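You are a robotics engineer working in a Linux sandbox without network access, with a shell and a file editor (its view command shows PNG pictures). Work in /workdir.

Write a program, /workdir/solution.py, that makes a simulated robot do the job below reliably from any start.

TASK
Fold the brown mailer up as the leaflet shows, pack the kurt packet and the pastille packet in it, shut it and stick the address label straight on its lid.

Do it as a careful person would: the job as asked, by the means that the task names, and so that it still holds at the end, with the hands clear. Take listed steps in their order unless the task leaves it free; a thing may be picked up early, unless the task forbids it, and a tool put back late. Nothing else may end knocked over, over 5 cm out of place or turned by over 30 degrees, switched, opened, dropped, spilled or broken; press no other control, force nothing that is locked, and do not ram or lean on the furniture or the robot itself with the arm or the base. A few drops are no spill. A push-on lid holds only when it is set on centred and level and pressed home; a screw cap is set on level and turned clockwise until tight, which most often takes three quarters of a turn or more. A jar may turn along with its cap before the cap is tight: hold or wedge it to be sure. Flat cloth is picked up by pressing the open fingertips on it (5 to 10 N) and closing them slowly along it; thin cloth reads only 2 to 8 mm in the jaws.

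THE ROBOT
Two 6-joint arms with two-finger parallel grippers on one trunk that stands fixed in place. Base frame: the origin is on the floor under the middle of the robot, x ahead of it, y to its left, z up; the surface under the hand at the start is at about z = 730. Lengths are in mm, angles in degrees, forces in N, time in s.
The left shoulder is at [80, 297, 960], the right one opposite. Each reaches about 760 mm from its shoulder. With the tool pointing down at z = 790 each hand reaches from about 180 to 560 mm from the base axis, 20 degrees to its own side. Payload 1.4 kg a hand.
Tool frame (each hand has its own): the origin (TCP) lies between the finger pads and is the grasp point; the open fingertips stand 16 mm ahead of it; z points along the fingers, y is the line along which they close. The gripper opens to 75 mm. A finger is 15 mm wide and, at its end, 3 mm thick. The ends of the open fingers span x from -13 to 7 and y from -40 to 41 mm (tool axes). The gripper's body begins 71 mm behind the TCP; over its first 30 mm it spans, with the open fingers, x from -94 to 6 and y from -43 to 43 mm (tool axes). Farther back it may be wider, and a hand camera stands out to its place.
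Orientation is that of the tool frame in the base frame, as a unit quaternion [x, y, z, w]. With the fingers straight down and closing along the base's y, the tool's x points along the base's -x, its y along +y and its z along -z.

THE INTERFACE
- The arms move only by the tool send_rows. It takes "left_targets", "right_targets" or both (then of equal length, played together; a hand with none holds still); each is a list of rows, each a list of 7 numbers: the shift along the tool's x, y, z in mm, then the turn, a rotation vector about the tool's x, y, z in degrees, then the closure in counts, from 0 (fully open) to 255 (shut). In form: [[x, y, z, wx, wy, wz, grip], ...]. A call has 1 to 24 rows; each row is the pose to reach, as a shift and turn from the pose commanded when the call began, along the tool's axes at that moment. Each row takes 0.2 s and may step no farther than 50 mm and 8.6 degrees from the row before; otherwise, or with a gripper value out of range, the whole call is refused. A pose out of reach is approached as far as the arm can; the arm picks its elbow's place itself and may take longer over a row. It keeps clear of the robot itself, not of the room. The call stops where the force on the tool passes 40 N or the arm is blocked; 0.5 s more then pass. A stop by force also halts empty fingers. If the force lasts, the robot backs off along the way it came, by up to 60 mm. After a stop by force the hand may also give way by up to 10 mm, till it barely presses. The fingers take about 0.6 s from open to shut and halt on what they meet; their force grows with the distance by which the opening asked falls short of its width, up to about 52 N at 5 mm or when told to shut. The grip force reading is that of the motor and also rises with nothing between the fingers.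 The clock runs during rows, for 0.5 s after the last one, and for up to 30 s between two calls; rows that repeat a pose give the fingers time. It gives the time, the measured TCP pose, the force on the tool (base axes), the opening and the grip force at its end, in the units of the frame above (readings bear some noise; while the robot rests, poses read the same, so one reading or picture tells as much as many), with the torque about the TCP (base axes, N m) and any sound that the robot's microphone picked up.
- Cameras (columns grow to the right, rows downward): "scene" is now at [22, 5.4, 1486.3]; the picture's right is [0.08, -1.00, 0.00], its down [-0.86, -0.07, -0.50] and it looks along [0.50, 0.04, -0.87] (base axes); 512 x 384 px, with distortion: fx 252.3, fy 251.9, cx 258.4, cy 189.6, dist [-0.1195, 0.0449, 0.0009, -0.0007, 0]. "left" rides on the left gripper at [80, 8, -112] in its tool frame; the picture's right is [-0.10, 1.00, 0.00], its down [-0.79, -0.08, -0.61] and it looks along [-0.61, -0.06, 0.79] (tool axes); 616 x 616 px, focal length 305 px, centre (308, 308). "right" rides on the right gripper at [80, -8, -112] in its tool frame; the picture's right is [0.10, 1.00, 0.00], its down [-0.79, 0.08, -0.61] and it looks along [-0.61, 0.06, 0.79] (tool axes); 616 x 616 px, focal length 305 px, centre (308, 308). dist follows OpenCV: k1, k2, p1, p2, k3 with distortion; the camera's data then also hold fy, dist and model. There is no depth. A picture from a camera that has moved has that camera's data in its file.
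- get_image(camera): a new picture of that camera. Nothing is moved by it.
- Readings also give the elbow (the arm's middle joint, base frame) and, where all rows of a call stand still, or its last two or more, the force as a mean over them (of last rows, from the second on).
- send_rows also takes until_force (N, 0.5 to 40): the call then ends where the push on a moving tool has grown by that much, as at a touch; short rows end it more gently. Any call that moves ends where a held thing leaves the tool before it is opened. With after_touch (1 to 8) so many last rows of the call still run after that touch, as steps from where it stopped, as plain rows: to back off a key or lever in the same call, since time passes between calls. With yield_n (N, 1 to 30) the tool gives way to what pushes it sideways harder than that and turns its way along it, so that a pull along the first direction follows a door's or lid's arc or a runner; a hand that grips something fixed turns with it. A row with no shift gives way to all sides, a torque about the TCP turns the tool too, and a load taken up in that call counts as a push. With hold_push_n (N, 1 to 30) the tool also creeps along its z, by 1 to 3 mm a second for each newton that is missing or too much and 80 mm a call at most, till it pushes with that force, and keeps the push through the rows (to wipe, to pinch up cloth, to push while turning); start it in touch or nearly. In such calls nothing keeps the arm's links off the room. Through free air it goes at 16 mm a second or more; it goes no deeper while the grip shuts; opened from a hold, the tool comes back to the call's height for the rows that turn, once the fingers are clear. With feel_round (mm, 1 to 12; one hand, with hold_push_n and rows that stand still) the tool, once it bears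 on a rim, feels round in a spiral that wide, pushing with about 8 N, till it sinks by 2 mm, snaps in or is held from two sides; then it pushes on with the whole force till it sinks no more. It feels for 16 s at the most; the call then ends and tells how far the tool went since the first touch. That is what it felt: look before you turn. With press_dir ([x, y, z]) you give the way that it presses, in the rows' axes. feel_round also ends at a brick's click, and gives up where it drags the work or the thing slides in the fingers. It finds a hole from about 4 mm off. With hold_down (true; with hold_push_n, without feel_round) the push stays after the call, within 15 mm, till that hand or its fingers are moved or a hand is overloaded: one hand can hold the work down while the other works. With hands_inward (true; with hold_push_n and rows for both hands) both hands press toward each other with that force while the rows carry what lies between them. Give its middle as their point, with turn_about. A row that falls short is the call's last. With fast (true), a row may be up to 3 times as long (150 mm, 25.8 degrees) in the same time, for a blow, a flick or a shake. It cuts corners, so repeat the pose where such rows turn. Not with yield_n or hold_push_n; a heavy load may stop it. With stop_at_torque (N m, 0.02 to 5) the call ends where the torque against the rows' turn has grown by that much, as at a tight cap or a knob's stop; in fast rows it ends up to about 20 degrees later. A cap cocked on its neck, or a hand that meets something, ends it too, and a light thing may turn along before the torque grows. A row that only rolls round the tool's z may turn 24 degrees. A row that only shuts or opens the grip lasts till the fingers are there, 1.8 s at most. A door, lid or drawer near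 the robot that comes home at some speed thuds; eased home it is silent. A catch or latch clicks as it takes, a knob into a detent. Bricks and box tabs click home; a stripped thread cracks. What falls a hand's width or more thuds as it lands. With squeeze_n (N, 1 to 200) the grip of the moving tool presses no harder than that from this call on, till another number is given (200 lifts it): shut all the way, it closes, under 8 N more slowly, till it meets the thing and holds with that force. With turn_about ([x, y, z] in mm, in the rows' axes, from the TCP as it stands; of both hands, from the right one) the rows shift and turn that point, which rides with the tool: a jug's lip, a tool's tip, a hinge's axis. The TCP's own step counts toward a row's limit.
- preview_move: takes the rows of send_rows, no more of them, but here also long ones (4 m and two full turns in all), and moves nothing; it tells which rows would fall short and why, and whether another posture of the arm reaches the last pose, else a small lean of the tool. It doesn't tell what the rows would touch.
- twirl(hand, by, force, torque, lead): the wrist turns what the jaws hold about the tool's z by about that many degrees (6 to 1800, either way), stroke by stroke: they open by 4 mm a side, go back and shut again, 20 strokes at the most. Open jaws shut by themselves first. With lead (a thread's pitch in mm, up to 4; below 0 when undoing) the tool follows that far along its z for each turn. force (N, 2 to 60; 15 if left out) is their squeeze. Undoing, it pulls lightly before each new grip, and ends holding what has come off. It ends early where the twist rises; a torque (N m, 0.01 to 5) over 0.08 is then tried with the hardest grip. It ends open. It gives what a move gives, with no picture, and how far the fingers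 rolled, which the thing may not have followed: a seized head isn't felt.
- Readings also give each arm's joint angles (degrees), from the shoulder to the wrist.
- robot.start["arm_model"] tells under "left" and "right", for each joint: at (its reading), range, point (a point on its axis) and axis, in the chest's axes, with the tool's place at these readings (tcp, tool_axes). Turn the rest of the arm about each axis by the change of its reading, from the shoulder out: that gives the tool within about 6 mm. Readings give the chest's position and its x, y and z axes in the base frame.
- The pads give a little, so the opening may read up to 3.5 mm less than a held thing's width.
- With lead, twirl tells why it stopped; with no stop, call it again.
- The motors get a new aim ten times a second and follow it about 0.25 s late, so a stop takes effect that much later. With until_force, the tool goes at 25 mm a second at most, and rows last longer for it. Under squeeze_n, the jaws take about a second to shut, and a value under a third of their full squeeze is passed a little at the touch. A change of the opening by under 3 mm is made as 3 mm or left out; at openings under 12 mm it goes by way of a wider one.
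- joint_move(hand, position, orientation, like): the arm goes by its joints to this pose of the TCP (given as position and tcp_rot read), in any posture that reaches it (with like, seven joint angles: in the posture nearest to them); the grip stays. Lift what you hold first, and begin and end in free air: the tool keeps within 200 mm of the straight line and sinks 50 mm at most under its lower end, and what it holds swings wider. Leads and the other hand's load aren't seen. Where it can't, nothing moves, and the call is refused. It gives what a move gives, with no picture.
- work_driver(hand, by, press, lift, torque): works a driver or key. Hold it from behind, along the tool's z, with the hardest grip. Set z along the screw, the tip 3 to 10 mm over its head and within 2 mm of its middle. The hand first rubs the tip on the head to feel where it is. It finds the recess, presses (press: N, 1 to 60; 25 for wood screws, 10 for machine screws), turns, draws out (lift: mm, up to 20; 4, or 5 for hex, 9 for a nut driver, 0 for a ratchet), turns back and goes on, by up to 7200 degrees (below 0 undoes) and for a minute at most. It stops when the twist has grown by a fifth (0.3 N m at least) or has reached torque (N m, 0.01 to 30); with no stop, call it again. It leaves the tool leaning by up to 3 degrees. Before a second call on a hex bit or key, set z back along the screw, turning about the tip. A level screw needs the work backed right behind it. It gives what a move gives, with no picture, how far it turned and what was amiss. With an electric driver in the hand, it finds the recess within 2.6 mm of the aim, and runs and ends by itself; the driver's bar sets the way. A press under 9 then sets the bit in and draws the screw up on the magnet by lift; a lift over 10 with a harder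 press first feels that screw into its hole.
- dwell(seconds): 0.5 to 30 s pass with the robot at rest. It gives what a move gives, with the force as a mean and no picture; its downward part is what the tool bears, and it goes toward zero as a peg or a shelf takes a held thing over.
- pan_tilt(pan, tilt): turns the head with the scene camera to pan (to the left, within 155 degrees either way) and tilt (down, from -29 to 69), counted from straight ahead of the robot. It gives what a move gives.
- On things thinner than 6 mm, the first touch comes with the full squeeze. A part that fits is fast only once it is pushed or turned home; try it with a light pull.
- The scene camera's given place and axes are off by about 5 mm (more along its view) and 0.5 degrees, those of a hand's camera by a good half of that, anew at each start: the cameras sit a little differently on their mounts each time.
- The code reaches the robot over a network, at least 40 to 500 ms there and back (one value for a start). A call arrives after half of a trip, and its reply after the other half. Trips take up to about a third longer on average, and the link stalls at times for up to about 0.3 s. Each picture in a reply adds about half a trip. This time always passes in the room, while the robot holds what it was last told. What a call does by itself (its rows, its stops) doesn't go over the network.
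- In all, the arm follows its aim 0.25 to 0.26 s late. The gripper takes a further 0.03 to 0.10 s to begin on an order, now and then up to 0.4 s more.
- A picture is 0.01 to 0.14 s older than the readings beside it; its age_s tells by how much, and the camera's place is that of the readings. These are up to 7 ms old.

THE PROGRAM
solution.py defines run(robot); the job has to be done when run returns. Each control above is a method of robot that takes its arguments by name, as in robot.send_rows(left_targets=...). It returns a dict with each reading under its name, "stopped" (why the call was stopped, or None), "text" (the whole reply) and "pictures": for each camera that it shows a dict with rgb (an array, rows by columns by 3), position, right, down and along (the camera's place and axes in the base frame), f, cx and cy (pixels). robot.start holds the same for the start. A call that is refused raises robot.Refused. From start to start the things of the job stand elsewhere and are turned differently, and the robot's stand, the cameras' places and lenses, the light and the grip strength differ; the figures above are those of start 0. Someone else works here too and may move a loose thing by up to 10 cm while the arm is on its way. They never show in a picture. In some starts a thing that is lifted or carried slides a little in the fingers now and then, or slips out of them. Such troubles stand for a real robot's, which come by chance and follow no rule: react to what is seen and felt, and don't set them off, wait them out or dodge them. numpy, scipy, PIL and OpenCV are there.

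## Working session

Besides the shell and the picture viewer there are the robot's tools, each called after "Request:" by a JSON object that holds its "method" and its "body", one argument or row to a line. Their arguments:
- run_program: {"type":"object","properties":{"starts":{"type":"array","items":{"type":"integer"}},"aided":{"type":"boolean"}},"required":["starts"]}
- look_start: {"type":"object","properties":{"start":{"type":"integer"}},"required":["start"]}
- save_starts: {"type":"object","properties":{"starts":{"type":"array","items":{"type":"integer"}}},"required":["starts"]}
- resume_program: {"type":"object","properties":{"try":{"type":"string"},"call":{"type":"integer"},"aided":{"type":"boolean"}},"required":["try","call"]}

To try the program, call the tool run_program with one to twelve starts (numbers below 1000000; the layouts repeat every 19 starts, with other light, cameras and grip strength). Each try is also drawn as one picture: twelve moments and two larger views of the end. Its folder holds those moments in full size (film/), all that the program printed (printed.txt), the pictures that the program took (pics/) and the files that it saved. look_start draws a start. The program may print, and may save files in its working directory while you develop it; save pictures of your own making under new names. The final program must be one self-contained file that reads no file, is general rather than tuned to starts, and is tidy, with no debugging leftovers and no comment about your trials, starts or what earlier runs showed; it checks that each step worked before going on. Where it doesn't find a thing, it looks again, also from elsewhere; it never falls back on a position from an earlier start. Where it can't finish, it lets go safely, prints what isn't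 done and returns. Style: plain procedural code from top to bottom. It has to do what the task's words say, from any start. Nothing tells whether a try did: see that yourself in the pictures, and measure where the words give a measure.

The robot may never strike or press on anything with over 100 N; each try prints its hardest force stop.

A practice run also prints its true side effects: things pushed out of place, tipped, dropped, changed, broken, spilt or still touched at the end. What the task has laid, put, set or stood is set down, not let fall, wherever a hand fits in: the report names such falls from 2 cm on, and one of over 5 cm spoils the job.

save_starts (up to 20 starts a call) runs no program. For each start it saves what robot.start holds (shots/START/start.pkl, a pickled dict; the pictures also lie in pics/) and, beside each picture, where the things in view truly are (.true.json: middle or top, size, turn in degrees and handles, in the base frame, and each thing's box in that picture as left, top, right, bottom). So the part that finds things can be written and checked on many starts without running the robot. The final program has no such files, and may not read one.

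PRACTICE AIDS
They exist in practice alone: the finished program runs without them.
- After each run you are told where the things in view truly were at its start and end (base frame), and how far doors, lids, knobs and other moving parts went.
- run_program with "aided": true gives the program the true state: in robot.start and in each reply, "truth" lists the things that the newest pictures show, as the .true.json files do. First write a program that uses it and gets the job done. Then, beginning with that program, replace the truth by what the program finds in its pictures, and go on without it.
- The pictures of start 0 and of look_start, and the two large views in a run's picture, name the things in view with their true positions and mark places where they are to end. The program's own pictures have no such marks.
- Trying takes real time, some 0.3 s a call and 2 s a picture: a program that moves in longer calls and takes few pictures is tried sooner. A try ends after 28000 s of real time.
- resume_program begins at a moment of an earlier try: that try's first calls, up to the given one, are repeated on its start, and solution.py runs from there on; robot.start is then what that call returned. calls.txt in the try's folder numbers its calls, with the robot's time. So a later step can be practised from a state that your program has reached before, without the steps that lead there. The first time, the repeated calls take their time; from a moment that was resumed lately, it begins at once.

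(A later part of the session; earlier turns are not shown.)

Request:
{"method": "run_program", "body": {
  "starts": [4,12],
  "aided": true
}}

```text
start 4: the program ran to its end; ended at 36 s after 26 calls; force stops 0; side effects: kp box is still touched; picture: runs/009_start4/film.png
truly, at the start (base frame, mm): brown mailer middle [339.0, 92.0, 731.0], turned -81.0 degrees; kurt packet middle [417.0, 338.0, 740.0], turned -174.0 degrees; brown mailer inside top [343.0, 93.0, 733.0], turned -81.0 degrees; pastille packet middle [569.0, 345.0, 739.0], turned -27.0 degrees; address label middle [384.0, -403.0, 805.0], turned -77.0 degrees; brown mailer right front ear middle [265.0, -44.0, 731.0], turned to -0.0 degrees (shut 90.0, open 0.0); brown mailer left back ear middle [413.0, 229.0, 731.0], turned to 0.0 degrees (shut 90.0, open 0.0); brown mailer left inner wall middle [308.0, 289.0, 731.0], turned to 0.0 degrees (shut 90.0, open 0.0); brown mailer left wall top middle [313.0, 255.0, 731.0], turned to 0.0 degrees (shut 90.0, open 0.0); brown mailer left outer wall middle [319.0, 221.0, 731.0], turned to 0.0 degrees (shut 90.0, open 0.0); brown mailer right outer wall middle [359.0, -36.0, 731.0], turned to 0.0 degrees (shut 90.0, open 0.0); brown mailer front wall middle [245.0, 78.0, 731.0], turned to 0.0 degrees (shut 90.0, open 0.0); brown mailer right wall top middle [365.0, -70.0, 731.0], turned to 0.0 degrees (shut 90.0, open 0.0); brown mailer right inner wall middle [370.0, -104.0, 731.0], turned to 0.0 degrees (shut 90.0, open 0.0); brown mailer left lid wing middle [510.0, 231.0, 731.0], turned to 0.0 degrees (shut 90.0, open 0.0); brown mailer left front ear middle [227.0, 200.0, 731.0], turned to -0.0 degrees (shut 90.0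, open 0.0)
truly, at the end (base frame, mm): brown mailer middle [339.0, 90.0, 731.0], turned -81.0 degrees; kurt packet middle [417.0, 338.0, 740.0], turned -174.0 degrees; brown mailer inside top [343.0, 91.0, 733.0], turned -81.0 degrees; pastille packet middle [569.0, 345.0, 739.0], turned -27.0 degrees; brown mailer left outer wall middle [319.0, 218.0, 731.0], turned to 0.0 degrees (shut 90.0, open 0.0); brown mailer back wall middle [434.0, 105.0, 731.0], turned to 0.0 degrees (shut 90.0, open 0.0); brown mailer front wall middle [245.0, 75.0, 732.0], turned to 0.0 degrees (shut 90.0, open 0.0); brown mailer left wall top middle [313.0, 253.0, 732.0], turned to -0.0 degrees (shut 90.0, open 0.0); brown mailer left back ear middle [413.0, 227.0, 731.0], turned to 0.0 degrees (shut 90.0, open 0.0); brown mailer left front ear middle [227.0, 197.0, 732.0], turned to 0.0 degrees (shut 90.0, open 0.0); brown mailer right outer wall middle [360.0, -38.0, 731.0], turned to 0.0 degrees (shut 90.0, open 0.0); brown mailer left inner wall middle [308.0, 287.0, 732.0], turned to -0.0 degrees (shut 90.0, open 0.0); brown mailer right wall top middle [365.0, -73.0, 732.0], turned to 0.1 degrees (shut 90.0, open 0.0); brown mailer right inner wall middle [371.0, -107.0, 732.0], turned to 0.2 degrees (shut 90.0, open 0.0); brown mailer right back ear middle [452.0, -17.0, 732.0], turned to 0.0 degrees (shut 90.0, open 0.0); brown mailer right front ear middle [266.0, -47.0, 732.0], turned to 0.0 degrees (shut 90.0, open 0.0)
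truly, parts that move: brown mailer right front ear turns from 90 (shut) to 0 (open) degrees: -0 at the start, -0 to -0 on the way, 0 at the end; brown mailer left back ear turns from 90 (shut) to 0 (open) degrees: 0 at the start, 0 to 0 on the way, 0 at the end; brown mailer left inner wall turns from 90 (shut) to 0 (open) degrees: 0 at the start, 0 to 0 on the way, -0 at the end; brown mailer left wall top turns from 90 (shut) to 0 (open) degrees: 0 at the start, 0 to 0 on the way, -0 at the end; brown mailer left outer wall turns from 90 (shut) to 0 (open) degrees: 0 at the start, 0 to 0 on the way, 0 at the end; brown mailer right outer wall turns from 90 (shut) to 0 (open) degrees: 0 at the start, 0 to 3.3 on the way, 0 at the end; brown mailer front wall turns from 90 (shut) to 0 (open) degrees: 0 at the start, 0 to 0 on the way, 0 at the end; brown mailer right wall top turns from 90 (shut) to 0 (open) degrees: 0 at the start, 0 to 1.5 on the way, 0.1 at the end

start 12: the program ran to its end; ended at 41 s after 27 calls; force stops 0; side effects: kp box is still touched; picture: runs/009_start12/film.png
truly, at the start (base frame, mm): brown mailer middle [427.0, 150.0, 731.0], turned -168.0 degrees; kurt packet middle [365.0, 518.0, 740.0], turned 108.0 degrees; brown mailer inside top [428.0, 146.0, 733.0], turned -168.0 degrees; pastille packet middle [348.0, 385.0, 739.0], turned -83.0 degrees; address label middle [418.0, -325.0, 805.0], turned -64.0 degrees; brown mailer right back ear middle [326.0, 31.0, 731.0], turned to 0.0 degrees (shut 90.0, open 0.0); brown mailer right lid wing middle [360.0, -60.0, 731.0], turned to 0.0 degrees (shut 90.0, open 0.0); brown mailer right inner wall middle [233.0, 107.0, 731.0], turned to 0.0 degrees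 (shut 90.0, open 0.0); brown mailer right wall top middle [266.0, 115.0, 731.0], turned to 0.0 degrees (shut 90.0, open 0.0); brown mailer right outer wall middle [300.0, 122.0, 731.0], turned to 0.0 degrees (shut 90.0, open 0.0); brown mailer right front ear middle [286.0, 216.0, 731.0], turned to -0.0 degrees (shut 90.0, open 0.0); brown mailer back wall middle [448.0, 56.0, 731.0], turned to -0.0 degrees (shut 90.0, open 0.0); brown mailer lid middle [467.0, -36.0, 731.0], turned to -0.0 degrees (shut 90.0, open 0.0); brown mailer front wall middle [407.0, 243.0, 731.0], turned to 0.0 degrees (shut 90.0, open 0.0); brown mailer tuck flap middle [487.0, -124.0, 731.0], turned to -0.0 degrees (shut 90.0, open 0.0); brown mailer left front ear middle [528.0, 268.0, 731.0], turned to -0.0 degrees (shut 90.0, open 0.0)
truly, at the end (base frame, mm): brown mailer middle [427.0, 149.0, 732.0], turned -168.0 degrees; kurt packet middle [365.0, 518.0, 740.0], turned 108.0 degrees; brown mailer inside top [428.0, 146.0, 733.0], turned -168.0 degrees; pastille packet middle [348.0, 385.0, 739.0], turned -83.0 degrees; address label middle [418.0, -325.0, 805.0], turned -64.0 degrees; brown mailer back wall middle [448.0, 56.0, 731.0], turned to 0.0 degrees (shut 90.0, open 0.0); brown mailer front wall middle [407.0, 242.0, 732.0], turned to -0.0 degrees (shut 90.0, open 0.0); brown mailer lid middle [468.0, -36.0, 732.0], turned to 0.0 degrees (shut 90.0, open 0.0); brown mailer left back ear middle [568.0, 84.0, 731.0], turned to 0.0 degrees (shut 90.0, open 0.0); brown mailer right front ear middle [287.0, 215.0, 732.0], turned to 0.0 degrees (shut 90.0, open 0.0); brown mailer right back ear middle [327.0, 31.0, 731.0], turned to 0.0 degrees (shut 90.0, open 0.0); brown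 mailer left outer wall middle [554.0, 177.0, 732.0], turned to 0.0 degrees (shut 90.0, open 0.0); brown mailer right outer wall middle [300.0, 122.0, 732.0], turned to 0.0 degrees (shut 90.0, open 0.0); brown mailer left lid wing middle [576.0, -13.0, 732.0], turned to -0.0 degrees (shut 90.0, open 0.0); brown mailer left front ear middle [528.0, 268.0, 732.0], turned to 0.0 degrees (shut 90.0, open 0.0); brown mailer right lid wing middle [360.0, -60.0, 732.0], turned to -0.0 degrees (shut 90.0, open 0.0)
truly, parts that move: brown mailer right back ear turns from 90 (shut) to 0 (open) degrees: 0 at the start, 0 to 0 on the way, 0 at the end; brown mailer right lid wing turns from 90 (shut) to 0 (open) degrees: 0 at the start, 0 to 0 on the way, -0 at the end; brown mailer right inner wall turns from 90 (shut) to 0 (open) degrees: 0 at the start, 0 to 0 on the way, 0 at the end; brown mailer right wall top turns from 90 (shut) to 0 (open) degrees: 0 at the start, 0 to 0 on the way, -0 at the end; brown mailer right outer wall turns from 90 (shut) to 0 (open) degrees: 0 at the start, 0 to 0 on the way, 0 at the end; brown mailer right front ear turns from 90 (shut) to 0 (open) degrees: -0 at the start, -0 to -0 on the way, 0 at the end; brown mailer back wall turns from 90 (shut) to 0 (open) degrees: -0 at the start, -0 to -0 on the way, 0 at the end; brown mailer lid turns from 90 (shut) to 0 (open) degrees: -0 at the start, -0 to -0 on the way, 0 at the end
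```

```bash
cd /workdir; for d in $(ls -dt runs/* | head -2); do echo == $d; cat $d/log.txt | cut -c1-200; done
```

```text
== runs/009_start12
OUT OF REACH right [438.4  96.2 790. ] [36.8 82.5 13.8 72.6 67.4 27.1]
OUT OF REACH right [438.4  96.2 745. ] [36.8 87.5 13.8 67.7 67.4 27.1]
OUT OF REACH right [438.4  96.2 727. ] [36.8 89.5 13.8 65.7 67.4 27.1]
touch r t 4.4 tip [ 2.7 56.4  5. ] dq [-0.  -2.4  3.  -0.4 -0.2 -0.7] F [4.4 2.2 4. ] [427.0, 150.0, 731.0] -168.0 0 {}
OUT OF REACH right [438.4  96.2 727. ] [36.8 89.5 13.8 65.7 67.4 27.1]
pin r t 5.6 tip [ 2.9 58.   2.4] dq [-0.2 -1.4  1.6  0.3 -0.4 -0.8] F [ 2.1  0.9 11.3] [427.0, 150.0, 731.0] -168.0 0 {}
TRIAL 25 2
down l t 9.1 tip [  31.5 -136.     1.1] dq [ 0.  -1.2 -0.1  1.4  0.2  1.2] F [2.1 0.3 8.8] [427.0, 150.0, 731.0] -168.0 0 {}
in l t 11.2 tip [  27.9 -123.9    2.4] dq [-0.1 -0.5 -0.2  0.5  1.1 -0.1] F [ 1.5 -3.  -2.2] [427.0, 150.0, 732.0] -168.0 0 {}
press l t 12.9 tip [  28.  -123.6    2.4] dq [ 0.  -0.3 -0.2  0.3  1.   0. ] F [ 2.8 -1.3 -3.1] [427.0, 150.0, 732.0] -168.0 0 {}
lift 5 l t 14.2 tip [  29.8 -121.9    4.6] dq [-0.   0.4 -0.5  0.5  0.4  0.2] F [ 0.4 -0.3 -4.6] [427.0, 150.0, 732.0] -168.0 0 {}
lift 15 l t 16.3 tip [  29.7 -113.9   14.5] dq [ 0.5  0.3 -0.2 -0.4 -0.7  0.7] F [-1.4 -1.6 -3.8] [427.0, 150.0, 732.0] -168.0 0 {}
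TRIAL 10 3
down l t 20.4 tip [  30.5 -138.    -0.7] dq [-0.1 -0.6 -0.4  1.4  0.5  0.4] F [ 1.9 -1.4  8.2] [427.0, 150.0, 732.0] -168.0 0 {}
in l t 22.4 tip [  29.5 -124.7    1.4] dq [-0.1 -0.3 -0.3  0.9  1.2  0.3] F [ 6.5 -4.2  1.9] [427.0, 150.0, 732.0] -168.0 0 {}
press l t 24.2 tip [  29.2 -124.1    1.9] dq [ 0.1 -0.2 -0.4  0.8  1.1  0.4] F [-0.4 -1.8 -1.4] [427.0, 150.0, 732.0] -168.0 0 {}
lift 5 l t 25.4 tip [  28.8 -124.     2.4] dq [ 0.1  0.4 -0.2 -0.1  1.1  0.4] F [ 0.6 -1.1 -3.8] [427.0, 150.0, 732.0] -168.0 0 {}
lift 15 l t 27.6 tip [  26.2 -111.6   10.4] dq [ 0.5  0.6 -0.4 -1.3 -1.   0.9] F [-1.6 -1.4 -4.6] [427.0, 150.0, 732.0] -168.0 0 {}
TRIAL 40 3
down l t 32.3 tip [  32.9 -137.     3.1] dq [-0.7 -1.4  0.3  1.8 -1.1 -0.4] F [ 4.1 -2.1 11.1] [427.0, 150.0, 732.0] -168.0 0 {}
in l t 34.4 tip [  29.4 -125.9    3.9] dq [-0.8 -0.7  0.4  0.1  0.7  0.3] F [-5.  -5.  -1.3] [427.0, 150.0, 732.0] -168.0 0 {}
press l t 36.1 tip [  32.  -123.2    4.9] dq [-0.  -0.6  0.5  0.1  0.1  0.1] F [-2.  -1.4 -2.1] [427.0, 149.0, 732.0] -168.0 0 {}
lift 5 l t 37.4 tip [  34.4 -122.9    5.5] dq [-0.1  0.2  0.6 -0.2 -0.1 -0.2] F [-0.9 -0.7 -3.3] [427.0, 149.0, 732.0] -168.0 0 {}
lift 15 l t 39.5 tip [  35.9 -111.9   17.3] dq [ 0.7  0.6  0.2  0.1 -1.9  0.7] F [-0.1 -1.5 -5.1] [427.0, 149.0, 732.0] -168.0 0 {}
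== runs/009_start4
touch l t 4.0 tip [-37.6  -4.6   2.3] dq [ 0.3 -1.   0.3  0.9 -0.8  0.3] F [-1.6 -2.   7.6] [339.0, 91.0, 731.0] -81.0 0 {}
pin l t 5.2 tip [-38.4  -3.5   1.5] dq [ 0.2 -0.9  0.3  0.7 -0.6  0.2] F [-3.8 -1.5 17.1] [339.0, 90.0, 731.0] -81.0 0 {}
TRIAL 25 2
down r t 8.3 tip [240.3  -0.5  -1.9] dq [-0.2 -0.6 -0.   0.8 -0.2 -0.3] F [-1.3 -0.6  7.2] [339.0, 90.0, 731.0] -81.0 0 {}
in r t 10.3 tip [232.    1.   -2.1] dq [-0.9 -0.3  0.1  0.4  1.   0. ] F [ 4.8 -3.7  2.8] [339.0, 90.0, 731.0] -81.0 0 {}
press r t 11.8 tip [232.    0.1  -1.9] dq [-0.  -0.2  0.   0.2  1.   0. ] F [ 0.6  6.1 -3.4] [339.0, 90.0, 731.0] -81.0 0 {}
lift 5 r t 13.0 tip [232.6  -3.6  -0.8] dq [-0.1  0.6  0.1  0.4  0.6 -0.6] F [ 0.8 -0.1 -3.2] [339.0, 90.0, 731.0] -81.0 0 {}
lift 15 r t 14.9 tip [223.7  -2.   10.4] dq [ 0.3  0.5  0.2 -0.4 -1.2 -0.6] F [ 1.5  0.2 -4.6] [339.0, 90.0, 731.0] -81.0 0 {}
TRIAL 10 3
down r t 18.5 tip [239.3  -1.2   0.2] dq [ 0.2 -1.1  0.2  0.8  0.5  0.6] F [ 1.3 -0.5  8.5] [339.0, 90.0, 731.0] -81.0 0 {}
in r t 20.4 tip [234.   -1.4   0.7] dq [-0.4 -0.3  0.3  0.9  2.1 -0.2] F [ 5.4 -7.1  1.8] [339.0, 90.0, 731.0] -81.0 0 {}
press r t 21.9 tip [233.7  -1.2   0.9] dq [ 0.2 -0.  -0.1  0.6  1.1 -0.1] F [-1.   8.5 -1.6] [339.0, 90.0, 731.0] -81.0 0 {}
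lift 5 r t 23.3 tip [233.8  -1.1   0.8] dq [ 0.2  0.6  0.1 -0.3  1.1 -0.2] F [ 0.1  4.1 -5. ] [339.0, 90.0, 731.0] -81.0 0 {}
lift 15 r t 25.4 tip [232.8  -1.1  11.4] dq [ 0.2  0.8 -0.2  0.1  1.  -0.3] F [ 2.8 -0.2 -4.9] [339.0, 90.0, 731.0] -81.0 0 {'riw': 1, 'rwt': 2, 'row': 3}
arc 25 r t 26.7 tip [217.9   2.2  53.4] dq [ 0.4  0.6 -0.4 -0.4  1.   0.3] F [ 1.8 -0.6 -2.8] [339.0, 90.0, 731.0] -81.0 0 {}
arc 50 r t 28.2 tip [183.9  -2.2  94.7] dq [ 0.4  0.5  1.  -1.1  0.7  0.2] F [ 0.3 -0.5 -4. ] [339.0, 90.0, 731.0] -81.0 0 {}
arc 90 r t 30.1 tip [ 98.2  -2.2 130.7] dq [ 0.2  0.1  0.5 -0.2  0.2 -0.1] F [  7.4 -10.   -2.1] [339.0, 90.0, 731.0] -81.0 0 {}
pic r t 30.1 tip [ 98.2  -2.2 130.7] dq [ 0.2  0.1  0.5 -0.2  0.2 -0.1] F [  7.4 -10.   -2.1] [339.0, 90.0, 731.0] -81.0 0 {}
off r t 32.1 tip [159.9  -0.2 127. ] dq [-0.3  0.7 -0.3  0.3  0.1  0.3] F [-4.1  9.2  1.2] [339.0, 90.0, 731.0] -81.0 0 {}
dwell r t 35.8 tip [159.5   0.5 125.9] dq [-0.3  0.7 -0.1 -0.1 -0.1 -0.3] F [-4.9  9.4  0.7] [339.0, 90.0, 731.0] -81.0 0 {}
```

```bash
cd /workdir && ls && ls -dt runs/* | head && cat lib1.py && cat exp.py
```

```text
exp.py
kin.py
lib0.py
lib1.py
mont.py
pics
plot.py
runs
shots
solution.py
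start0
v
vis.py
runs/009_start12
runs/009_start4
runs/008_start4
runs/008_start42
runs/008_start23
runs/007_start29
runs/007_start67
runs/007_start48
runs/007_start10
runs/005_start0
import numpy as np, pickle, time
from scipy.spatial.transform import Rotation as Rot
from types import SimpleNamespace
np.set_printoptions(precision=1,suppress=True,linewidth=200)
S=SimpleNamespace()
def unit(v):
    v=np.array(v,float); return v/np.linalg.norm(v)
def pose(p,R):
    T=np.eye(4);T[:3,:3]=R;T[:3,3]=p;return T
SIDE={'left':1.0,'right':-1.0}
QLO=np.array([-148,-88,2,-88,2,-118.]);QHI=np.array([173,118,175,88,178,118.])
L_UP,L_FA,L_FB,L_W,L_T,L_X=264.,245.,60.,74.,166.4,44.2
def rx(a): c,s=np.cos(a),np.sin(a); return np.array([[1,0,0],[0,c,-s],[0,s,c]])
def ry(a): c,s=np.cos(a),np.sin(a); return np.array([[c,0,s],[0,1,0],[-s,0,c]])
def rz(a): c,s=np.cos(a),np.sin(a); return np.array([[c,-s,0],[s,c,0],[0,0,1]])
def chain(h,q):
    s=SIDE[h];q=np.radians(q)
    R=rz(-s*q[0]);p0=np.array([60,300*s,960.]);P=[p0];A=[np.array([0,0,-s])]
    p=p0+R@[20,0,0];P.append(p);A.append(R[:,1]);R=R@ry(q[1])
    p=p+R@[0,0,L_UP];P.append(p);A.append(R[:,1]);R=R@ry(q[2])
    p=p+R@[-L_FB,0,L_FA];P.append(p);A.append(R[:,1]);R=R@ry(q[3])
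    p=p+R@[0,0,L_W];P.append(p);A.append(-s*R[:,0]);R=R@rx(-s*(q[4]-np.pi/2))
    P.append(p);A.append(-s*R[:,2]);R=R@rz(-s*q[5])
    return pose(p+R@[L_X,0,L_T],R),np.array(P),np.array(A)
def fk(h,q): return chain(h,q)[0]
def ik(h,T):
    s=SIDE[h];R=T[:3,:3]
    w=T[:3,3]-R@[L_X,0,L_T]-[60,300*s,960.]
    a=np.arctan2(w[1],w[0]);M=rz(-a)@R
    side=-np.arcsin(np.clip(M[1,2],-1,1));pitch=np.arctan2(M[0,2],M[2,2])%(2*np.pi)
    N=(ry(pitch)@rx(side)).T@M;roll=np.arctan2(N[1,0],N[0,0])
    r=np.hypot(w[0],w[1])-20-L_W*np.sin(pitch);z=w[2]-L_W*np.cos(pitch)
    lf=np.hypot(L_FA,L_FB);c=(r*r+z*z-L_UP**2-lf**2)/(2*L_UP*lf)
    bend=np.arccos(np.clip(c,-1,1))
    q2=np.arctan2(r,z)-np.arctan2(lf*np.sin(bend),L_UP+lf*np.cos(bend));q3=bend+np.arctan2(L_FB,L_FA)
    return np.degrees([-s*a,q2,q3,pitch-q2-q3,np.pi/2-s*side,-s*roll])
def joints(h,r=None):
    return np.delete(np.array((r or S.last)[h+'_joint angles'],float),2)
PLAY=np.array([0.45,1.15,1.0,1.1,1.1,1.1]);KP=np.array([80,80,80,10,10,10.])
TIP=np.array([4.,0,16])
LOG=[]
def log(*a):
    LOG.append(' '.join(str(x) for x in a)); open('log.txt','a').write(LOG[-1]+'\n')
def read(h):
    r=S.last
    return pose(r[h+'_position'],Rot.from_quat(r[h+'_tcp_rot']).as_matrix())
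def tip(h):
    T=fk(h,joints(h));return T[:3,3]+T[:3,:3]@S.pt[h]
def at_tip(h,p,R): return pose(np.array(p,float)-R@S.pt[h],R)
def sync(h):
    S.cmd[h]=fk(h,joints(h));S.aim[h]=joints(h);S.lead[h]=np.zeros(6);S.force[h]=np.zeros(3)
def init(robot):
    S.robot=robot;S.last=robot.start
    S.pt={h:TIP for h in SIDE};S.cmd={};S.aim={};S.lead={};S.force={}
    for h in SIDE: sync(h)
    S.grip={'left':0,'right':0}
def rows_between(h,qa,qb,step,turn):
    A,B=fk(h,qa),fk(h,qb)
    rv=Rot.from_matrix(A[:3,:3].T@B[:3,:3]).as_rotvec()
    n=max(1,int(np.ceil(max(np.linalg.norm(B[:3,3]-A[:3,3])/step,np.degrees(np.linalg.norm(rv))/turn)-1e-6)))
    pa,pb=A[:3,3]+A[:3,:3]@S.pt[h],B[:3,3]+B[:3,:3]@S.pt[h]
    return [ik(h,at_tip(h,pa+(pb-pa)*i/n,A[:3,:3]@Rot.from_rotvec(rv*i/n).as_matrix())) for i in range(1,n+1)]
def way(p,R,F=(0,0,0),grip=None,step=30,turn=5.5,hold=0):
    return SimpleNamespace(p=np.array(p,float),R=R,F=np.array(F,float),grip=grip,step=step,turn=turn,hold=hold)
def plan(h,ways):
    out=[];q=S.aim[h];F0=S.force[h];lead=S.lead[h].copy();g=S.grip[h]
    for w in ways:
        qb=ik(h,at_tip(h,w.p,w.R))
        if (qb<QLO).any() or (qb>QHI).any() or np.linalg.norm(fk(h,qb)[:3,3]-at_tip(h,w.p,w.R)[:3,3])>1: log('OUT OF REACH',h,w.p,qb)
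        qs=rows_between(h,q,qb,w.step,w.turn);n=len(qs);qs+=[qb]*w.hold
        if w.grip is not None:g=w.grip
        for i,qk in enumerate(qs):
            F=F0+(w.F-F0)*min(1,(i+1)/n)
            lead=np.clip(lead+6*(qk-q),-PLAY,PLAY);q=qk
            T,P,A=chain(h,q)
            tau=np.cross(A,(T[:3,3]+T[:3,:3]@S.pt[h]-P)/1000)@F
            out.append((fk(h,q+lead+np.degrees(tau/KP)),g,q,lead,F))
        F0=w.F
    return out
def go(fast=False,opts={},**hands):
    seqs={h:plan(h,w if isinstance(w,list) else [w]) for h,w in hands.items()}
    n=max(len(s) for s in seqs.values())
    for s in seqs.values(): s+=[s[-1]]*(n-len(s))
    k=3 if fast else 1
    prev={h:S.cmd[h] for h in seqs};full={h:[] for h in seqs}
    for i in range(n):
        m=1
        for h,s in seqs.items():
            D=np.linalg.inv(prev[h])@s[i][0]
            m=max(m,int(np.ceil(max(np.linalg.norm(D[:3,3])/(49*k),np.degrees(Rot.from_matrix(D[:3,:3]).magnitude())/(8.4*k)))))
        for h,s in seqs.items():
            A,B=prev[h],s[i][0];rv=Rot.from_matrix(A[:3,:3].T@B[:3,:3]).as_rotvec()
            full[h]+=[(pose(A[:3,3]+(B[:3,3]-A[:3,3])*j/m,A[:3,:3]@Rot.from_rotvec(rv*j/m).as_matrix()),)+s[i][1:] for j in range(1,m+1)]
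            prev[h]=B
    n=len(full[h])
    for i in range(0,n,24):
        a={}
        for h,s in full.items():
            Ci=np.linalg.inv(S.cmd[h])
            a[h+'_targets']=[[float(v) for v in np.r_[(Ci@r[0])[:3,3],Rot.from_matrix((Ci@r[0])[:3,:3]).as_rotvec(degrees=True)]]+[int(r[1])] for r in s[i:i+24]]
        if fast:a['fast']=True
        S.last=S.robot.send_rows(**a,**opts)
        for h,s in full.items(): S.cmd[h],S.grip[h],S.aim[h],S.lead[h],S.force[h]=s[i:i+24][-1]
        if S.last['stopped']:
            log('STOP',S.last['stopped'])
            for h in seqs: sync(h)
            return False
        extra=[l for l in S.last['text'].split('\n') if not l.startswith(('time_s','left_','right_','chest','head','stops so','left joints allow','right joints allow'))]
        if extra: log('TEXT',extra)
    return True
def tool(z,y):
    z=unit(z);y=np.array(y,float);y=unit(y-z*(y@z))
    return np.column_stack([np.cross(y,z),y,z])
DOWN=tool([0,0,-1],[0,1,0])
def truth():
    return {t['name'].replace('brown mailer ',''):t for t in S.last.get('truth',[])}
def snap(c):
    r=S.robot.get_image(camera=c);S.last=dict(S.last,truth=r.get('truth',[]));return r['pictures'][c]
def M(p): return S.M[:3,:3]@np.array(p,float)+S.M[:3,3]
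def Md(d): return S.M[:3,:3]@np.array(d,float)
def true_frame():
    m=truth()['brown mailer'];S.M=pose([m['centre'][0],m['centre'][1],730],rz(np.radians(m['yaw'])))
def rep(h,tag=''):
    t=truth();m=t.get('brown mailer',{})
    log(tag,h[0],'t',S.last['time_s'],'tip',S.M[:3,:3].T@(tip(h)-S.M[:3,3]),'dq',joints(h)-S.aim[h],'F',S.M[:3,:3].T@S.last[h+'_ft_force'],m.get('centre'),m.get('yaw'),m.get('tilt'),{''.join(w[0] for w in k.split()):round(v['now']) for k,v in t.items() if abs(v.get('now',0))>1})

import os,re
def start_no():
    m=re.search(r'start(\d+)',os.getcwd())
    return int(m.group(1)) if m else None
def lean_tool(h,d,lean,p):
    d=np.array(d,float);a=np.radians(lean)
    Rs=[tool(Md(-d*np.sin(a)+[0,0,-np.cos(a)]),Md(d)*f) for f in(1,-1)]
    k=int(abs(ik(h,pose(p,Rs[1]))[5])<abs(ik(h,pose(p,Rs[0]))[5]))
    return Rs[k],(1,-1)[k]
def angle(names):
    t=truth();return sum(t[n]['now'] for n in names if n in t)
def trial(h,hinge,d,L,lean,fn,names,angles):
    log('TRIAL',lean,fn)
    hinge=np.array(hinge,float);d=np.array(d,float);up=np.array([0,0,1.])
    R,f=lean_tool(h,d,lean,M(hinge+d*L));S.pt[h]=np.array([4,37.5*f,16])
    go(**{h:[way(M(hinge+d*(L+10)+up*40),R,grip=0),way(M(hinge+d*(L+10)+up*10),R,step=15),way(M(hinge+d*(L+10)+up*-6),R,step=5,hold=1)]});rep(h,'down')
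    z=tip(h)[2]-730
    go(**{h:[way(M(hinge+d*(L-6)+up*(z-1)),R,step=4,hold=1)]});rep(h,'in')
    snap(h)
    p=S.M[:3,:3].T@(tip(h)-S.M[:3,3]);L2=(p-hinge)@d
    def arc(a): a=np.radians(a);return M(hinge+(L2-3)*(d*np.cos(a)+up*np.sin(a))+up*z),Md(-fn*(d*np.cos(a)+up*np.sin(a)))
    go(**{h:[way(arc(0)[0],R,F=arc(0)[1],hold=1)]});rep(h,'press')
    for dz in (5,15):
        p,F=arc(np.degrees(dz/L));go(**{h:[way(p,R,F=F,step=2.5)]});rep(h,'lift %d'%dz)
        if dz==5: snap(h)
    if angle(names)<3:
        go(**{h:way(M(hinge+d*(L+10)+up*40),R)});return False
    a0=np.degrees(15/L)
    for a1 in angles:
        go(**{h:[way(arc(a)[0],R,F=arc(a)[1]*0.3) for a in np.linspace(a0,a1,int((a1-a0)/7)+2)[1:]]});rep(h,'arc %d'%a1);a0=a1
    snap('scene');snap(h);rep(h,'pic')
    go(**{h:[way(M(hinge+d*60+up*130),R)]});rep(h,'off')
    S.last=S.robot.dwell(seconds=3);rep(h,'dwell');snap(h)
    return True
def run(robot):
    init(robot);true_frame()
    if start_no()%19==4: h,o,hinge,d,L,names,angles,pin='right','left',[98,0,0],[1,0,0],129.3+2,['right outer wall','right inner wall','right wall top'],[25,50,90],[-40,0]
    else: h,o,hinge,d,L,names,angles,pin='left','right',[30,-64,0],[0,-1,0],62.3,['front wall'],[40,90,125],[0,55]
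    Ro,_=lean_tool(o,-np.array(d),25,M(pin+[0]))
    go(**{o:way(M(pin+[60]),Ro,grip=255),h:way(M(np.array(hinge)+np.array(d)*(L+20)+[0,0,120]),DOWN)})
    go(**{o:[way(M(pin+[15]),Ro),way(M(pin+[-3]),Ro,step=5)]});rep(o,'touch')
    go(**{o:way(M(pin+[-3]),Ro,F=[0,0,-8],hold=1)});rep(o,'pin')
    for lean,fn in [(25,2),(10,3),(40,3)]:
        if trial(h,hinge,d,L,lean,fn,names,angles): break
```

```bash
cd /workdir && cat vis.py mont.py plot.py; ls runs/009_start12 runs/009_start12/pics; cat runs/009_start12/log.txt | head -80
```

```text
import json,numpy as np,cv2
from PIL import Image
def load(p):
    c=json.load(open(p.replace('.png','.json')))
    for k in ['position','right','down','along']: c[k]=np.array(c[k],float)
    c['rgb']=np.array(Image.open(p).convert('RGB'))
    return c
def proj(c,P):
    d=np.asarray(P,float)-c['position']
    z=d@c['along']; x=d@c['right']/z; y=d@c['down']/z
    if 'dist' in c:
        k1,k2,p1,p2,k3=c['dist']; r2=x*x+y*y; f=1+k1*r2+k2*r2*r2+k3*r2**3
        x,y=x*f+2*p1*x*y+p2*(r2+2*x*x), y*f+p1*(r2+2*y*y)+2*p2*x*y
    return np.stack([c['cx']+c['f']*x,c['cy']+c.get('fy',c['f'])*y],-1)
def ortho(c,cen,yaw,z,xr,yr,s):
    a=np.radians(yaw)
    X,Y=np.meshgrid(np.arange(xr[0],xr[1],1/s),np.arange(yr[1],yr[0],-1/s))
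    P=np.stack([cen[0]+X*np.cos(a)-Y*np.sin(a),cen[1]+X*np.sin(a)+Y*np.cos(a),0*X+z],-1)
    uv=proj(c,P).astype(np.float32)-0.5
    return cv2.remap(c['rgb'],uv[...,0],uv[...,1],cv2.INTER_CUBIC)
import sys,glob
from PIL import Image, ImageDraw
# usage: mont.py out cols scale files...
out=sys.argv[1];cols=int(sys.argv[2]);sc=float(sys.argv[3]);fs=sys.argv[4:]
ims=[]
for f in fs:
    im=Image.open(f).convert('RGB')
    if im.size==(616,616): im=im.rotate(180)
    w=int(616*sc); h=int(im.size[1]*w/im.size[0])
    im=im.resize((w,h),Image.LANCZOS)
    ImageDraw.Draw(im).text((4,4),f.split('/')[-1],fill=(255,0,0))
    ims.append(im)
w=max(i.size[0] for i in ims);h=max(i.size[1] for i in ims)
W=Image.new('RGB',(w*cols,h*((len(ims)+cols-1)//cols)))
for i,im in enumerate(ims): W.paste(im,((i%cols)*w,(i//cols)*h))
W.save(out)
import numpy as np,cv2
def panel(series,xr,yr,title='',w=260,h=170,line=False):
    im=np.full((h,w,3),255,np.uint8)
    f=lambda x,y:(int((x-xr[0])/(xr[1]-xr[0])*(w-1)),int((yr[1]-y)/(yr[1]-yr[0])*(h-1)))
    def ticks(r):
        s=10**np.floor(np.log10((r[1]-r[0])/2.01));return np.arange(np.ceil(r[0]/s)*s,r[1],s)
    for y in ticks(yr): cv2.line(im,f(xr[0],y),f(xr[1],y),(0,0,0) if abs(y)<1e-9 else (215,215,215))
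    for x in ticks(xr): cv2.line(im,f(x,yr[0]),f(x,yr[1]),(0,0,0) if abs(x)<1e-9 else (235,235,235))
    C=[(200,0,0),(0,0,220),(0,150,0),(200,0,200),(0,150,200),(100,100,100)]
    for i,(X,Y) in enumerate(series):
        for k,(x,y) in enumerate(zip(X,Y)):
            cv2.circle(im,f(x,y),2,C[i%6],-1)
            if line and k: cv2.line(im,f(X[k-1],Y[k-1]),f(x,y),C[i%6])
    cv2.putText(im,title,(3,12),0,0.4,(0,0,0));cv2.rectangle(im,(0,0),(w-1,h-1),(0,0,0))
    return im
def grid(rows,fn): cv2.imwrite(fn,np.vstack([np.hstack(r) for r in rows]))
runs/009_start12:
calls.txt
film
film.png
log.txt
pics
printed.txt
solution.py

runs/009_start12/pics:
000_left.json
000_left.png
000_right.json
000_right.png
000_scene.json
000_scene.png
008_left.json
008_left.png
011_left.json
011_left.png
018_left.json
018_left.png
021_left.json
021_left.png
028_left.json
028_left.png
031_left.json
031_left.png
OUT OF REACH right [438.4  96.2 790. ] [36.8 82.5 13.8 72.6 67.4 27.1]
OUT OF REACH right [438.4  96.2 745. ] [36.8 87.5 13.8 67.7 67.4 27.1]
OUT OF REACH right [438.4  96.2 727. ] [36.8 89.5 13.8 65.7 67.4 27.1]
touch r t 4.4 tip [ 2.7 56.4  5. ] dq [-0.  -2.4  3.  -0.4 -0.2 -0.7] F [4.4 2.2 4. ] [427.0, 150.0, 731.0] -168.0 0 {}
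OUT OF REACH right [438.4  96.2 727. ] [36.8 89.5 13.8 65.7 67.4 27.1]
pin r t 5.6 tip [ 2.9 58.   2.4] dq [-0.2 -1.4  1.6  0.3 -0.4 -0.8] F [ 2.1  0.9 11.3] [427.0, 150.0, 731.0] -168.0 0 {}
TRIAL 25 2
down l t 9.1 tip [  31.5 -136.     1.1] dq [ 0.  -1.2 -0.1  1.4  0.2  1.2] F [2.1 0.3 8.8] [427.0, 150.0, 731.0] -168.0 0 {}
in l t 11.2 tip [  27.9 -123.9    2.4] dq [-0.1 -0.5 -0.2  0.5  1.1 -0.1] F [ 1.5 -3.  -2.2] [427.0, 150.0, 732.0] -168.0 0 {}
press l t 12.9 tip [  28.  -123.6    2.4] dq [ 0.  -0.3 -0.2  0.3  1.   0. ] F [ 2.8 -1.3 -3.1] [427.0, 150.0, 732.0] -168.0 0 {}
lift 5 l t 14.2 tip [  29.8 -121.9    4.6] dq [-0.   0.4 -0.5  0.5  0.4  0.2] F [ 0.4 -0.3 -4.6] [427.0, 150.0, 732.0] -168.0 0 {}
lift 15 l t 16.3 tip [  29.7 -113.9   14.5] dq [ 0.5  0.3 -0.2 -0.4 -0.7  0.7] F [-1.4 -1.6 -3.8] [427.0, 150.0, 732.0] -168.0 0 {}
TRIAL 10 3
down l t 20.4 tip [  30.5 -138.    -0.7] dq [-0.1 -0.6 -0.4  1.4  0.5  0.4] F [ 1.9 -1.4  8.2] [427.0, 150.0, 732.0] -168.0 0 {}
in l t 22.4 tip [  29.5 -124.7    1.4] dq [-0.1 -0.3 -0.3  0.9  1.2  0.3] F [ 6.5 -4.2  1.9] [427.0, 150.0, 732.0] -168.0 0 {}
press l t 24.2 tip [  29.2 -124.1    1.9] dq [ 0.1 -0.2 -0.4  0.8  1.1  0.4] F [-0.4 -1.8 -1.4] [427.0, 150.0, 732.0] -168.0 0 {}
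lift 5 l t 25.4 tip [  28.8 -124.     2.4] dq [ 0.1  0.4 -0.2 -0.1  1.1  0.4] F [ 0.6 -1.1 -3.8] [427.0, 150.0, 732.0] -168.0 0 {}
lift 15 l t 27.6 tip [  26.2 -111.6   10.4] dq [ 0.5  0.6 -0.4 -1.3 -1.   0.9] F [-1.6 -1.4 -4.6] [427.0, 150.0, 732.0] -168.0 0 {}
TRIAL 40 3
down l t 32.3 tip [  32.9 -137.     3.1] dq [-0.7 -1.4  0.3  1.8 -1.1 -0.4] F [ 4.1 -2.1 11.1] [427.0, 150.0, 732.0] -168.0 0 {}
in l t 34.4 tip [  29.4 -125.9    3.9] dq [-0.8 -0.7  0.4  0.1  0.7  0.3] F [-5.  -5.  -1.3] [427.0, 150.0, 732.0] -168.0 0 {}
press l t 36.1 tip [  32.  -123.2    4.9] dq [-0.  -0.6  0.5  0.1  0.1  0.1] F [-2.  -1.4 -2.1] [427.0, 149.0, 732.0] -168.0 0 {}
lift 5 l t 37.4 tip [  34.4 -122.9    5.5] dq [-0.1  0.2  0.6 -0.2 -0.1 -0.2] F [-0.9 -0.7 -3.3] [427.0, 149.0, 732.0] -168.0 0 {}
lift 15 l t 39.5 tip [  35.9 -111.9   17.3] dq [ 0.7  0.6  0.2  0.1 -1.9  0.7] F [-0.1 -1.5 -5.1] [427.0, 149.0, 732.0] -168.0 0 {}
```

```bash
cd /workdir && python mont.py v/m.png 3 0.8 runs/009_start12/pics/0{08,11,18,21,28,31}_left.png && cat runs/009_start4/log.txt && ls runs/009_start4/pics
```

```text
touch l t 4.0 tip [-37.6  -4.6   2.3] dq [ 0.3 -1.   0.3  0.9 -0.8  0.3] F [-1.6 -2.   7.6] [339.0, 91.0, 731.0] -81.0 0 {}
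pin l t 5.2 tip [-38.4  -3.5   1.5] dq [ 0.2 -0.9  0.3  0.7 -0.6  0.2] F [-3.8 -1.5 17.1] [339.0, 90.0, 731.0] -81.0 0 {}
TRIAL 25 2
down r t 8.3 tip [240.3  -0.5  -1.9] dq [-0.2 -0.6 -0.   0.8 -0.2 -0.3] F [-1.3 -0.6  7.2] [339.0, 90.0, 731.0] -81.0 0 {}
in r t 10.3 tip [232.    1.   -2.1] dq [-0.9 -0.3  0.1  0.4  1.   0. ] F [ 4.8 -3.7  2.8] [339.0, 90.0, 731.0] -81.0 0 {}
press r t 11.8 tip [232.    0.1  -1.9] dq [-0.  -0.2  0.   0.2  1.   0. ] F [ 0.6  6.1 -3.4] [339.0, 90.0, 731.0] -81.0 0 {}
lift 5 r t 13.0 tip [232.6  -3.6  -0.8] dq [-0.1  0.6  0.1  0.4  0.6 -0.6] F [ 0.8 -0.1 -3.2] [339.0, 90.0, 731.0] -81.0 0 {}
lift 15 r t 14.9 tip [223.7  -2.   10.4] dq [ 0.3  0.5  0.2 -0.4 -1.2 -0.6] F [ 1.5  0.2 -4.6] [339.0, 90.0, 731.0] -81.0 0 {}
TRIAL 10 3
down r t 18.5 tip [239.3  -1.2   0.2] dq [ 0.2 -1.1  0.2  0.8  0.5  0.6] F [ 1.3 -0.5  8.5] [339.0, 90.0, 731.0] -81.0 0 {}
in r t 20.4 tip [234.   -1.4   0.7] dq [-0.4 -0.3  0.3  0.9  2.1 -0.2] F [ 5.4 -7.1  1.8] [339.0, 90.0, 731.0] -81.0 0 {}
press r t 21.9 tip [233.7  -1.2   0.9] dq [ 0.2 -0.  -0.1  0.6  1.1 -0.1] F [-1.   8.5 -1.6] [339.0, 90.0, 731.0] -81.0 0 {}
lift 5 r t 23.3 tip [233.8  -1.1   0.8] dq [ 0.2  0.6  0.1 -0.3  1.1 -0.2] F [ 0.1  4.1 -5. ] [339.0, 90.0, 731.0] -81.0 0 {}
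lift 15 r t 25.4 tip [232.8  -1.1  11.4] dq [ 0.2  0.8 -0.2  0.1  1.  -0.3] F [ 2.8 -0.2 -4.9] [339.0, 90.0, 731.0] -81.0 0 {'riw': 1, 'rwt': 2, 'row': 3}
arc 25 r t 26.7 tip [217.9   2.2  53.4] dq [ 0.4  0.6 -0.4 -0.4  1.   0.3] F [ 1.8 -0.6 -2.8] [339.0, 90.0, 731.0] -81.0 0 {}
arc 50 r t 28.2 tip [183.9  -2.2  94.7] dq [ 0.4  0.5  1.  -1.1  0.7  0.2] F [ 0.3 -0.5 -4. ] [339.0, 90.0, 731.0] -81.0 0 {}
arc 90 r t 30.1 tip [ 98.2  -2.2 130.7] dq [ 0.2  0.1  0.5 -0.2  0.2 -0.1] F [  7.4 -10.   -2.1] [339.0, 90.0, 731.0] -81.0 0 {}
pic r t 30.1 tip [ 98.2  -2.2 130.7] dq [ 0.2  0.1  0.5 -0.2  0.2 -0.1] F [  7.4 -10.   -2.1] [339.0, 90.0, 731.0] -81.0 0 {}
off r t 32.1 tip [159.9  -0.2 127. ] dq [-0.3  0.7 -0.3  0.3  0.1  0.3] F [-4.1  9.2  1.2] [339.0, 90.0, 731.0] -81.0 0 {}
dwell r t 35.8 tip [159.5   0.5 125.9] dq [-0.3  0.7 -0.1 -0.1 -0.1 -0.3] F [-4.9  9.4  0.7] [339.0, 90.0, 731.0] -81.0 0 {}
000_left.json
000_left.png
000_right.json
000_right.png
000_scene.json
000_scene.png
008_right.json
008_right.png
011_right.json
011_right.png
017_right.json
017_right.png
021_right.json
021_right.png
027_scene.json
027_scene.png
028_right.json
028_right.png
032_right.json
032_right.png
```

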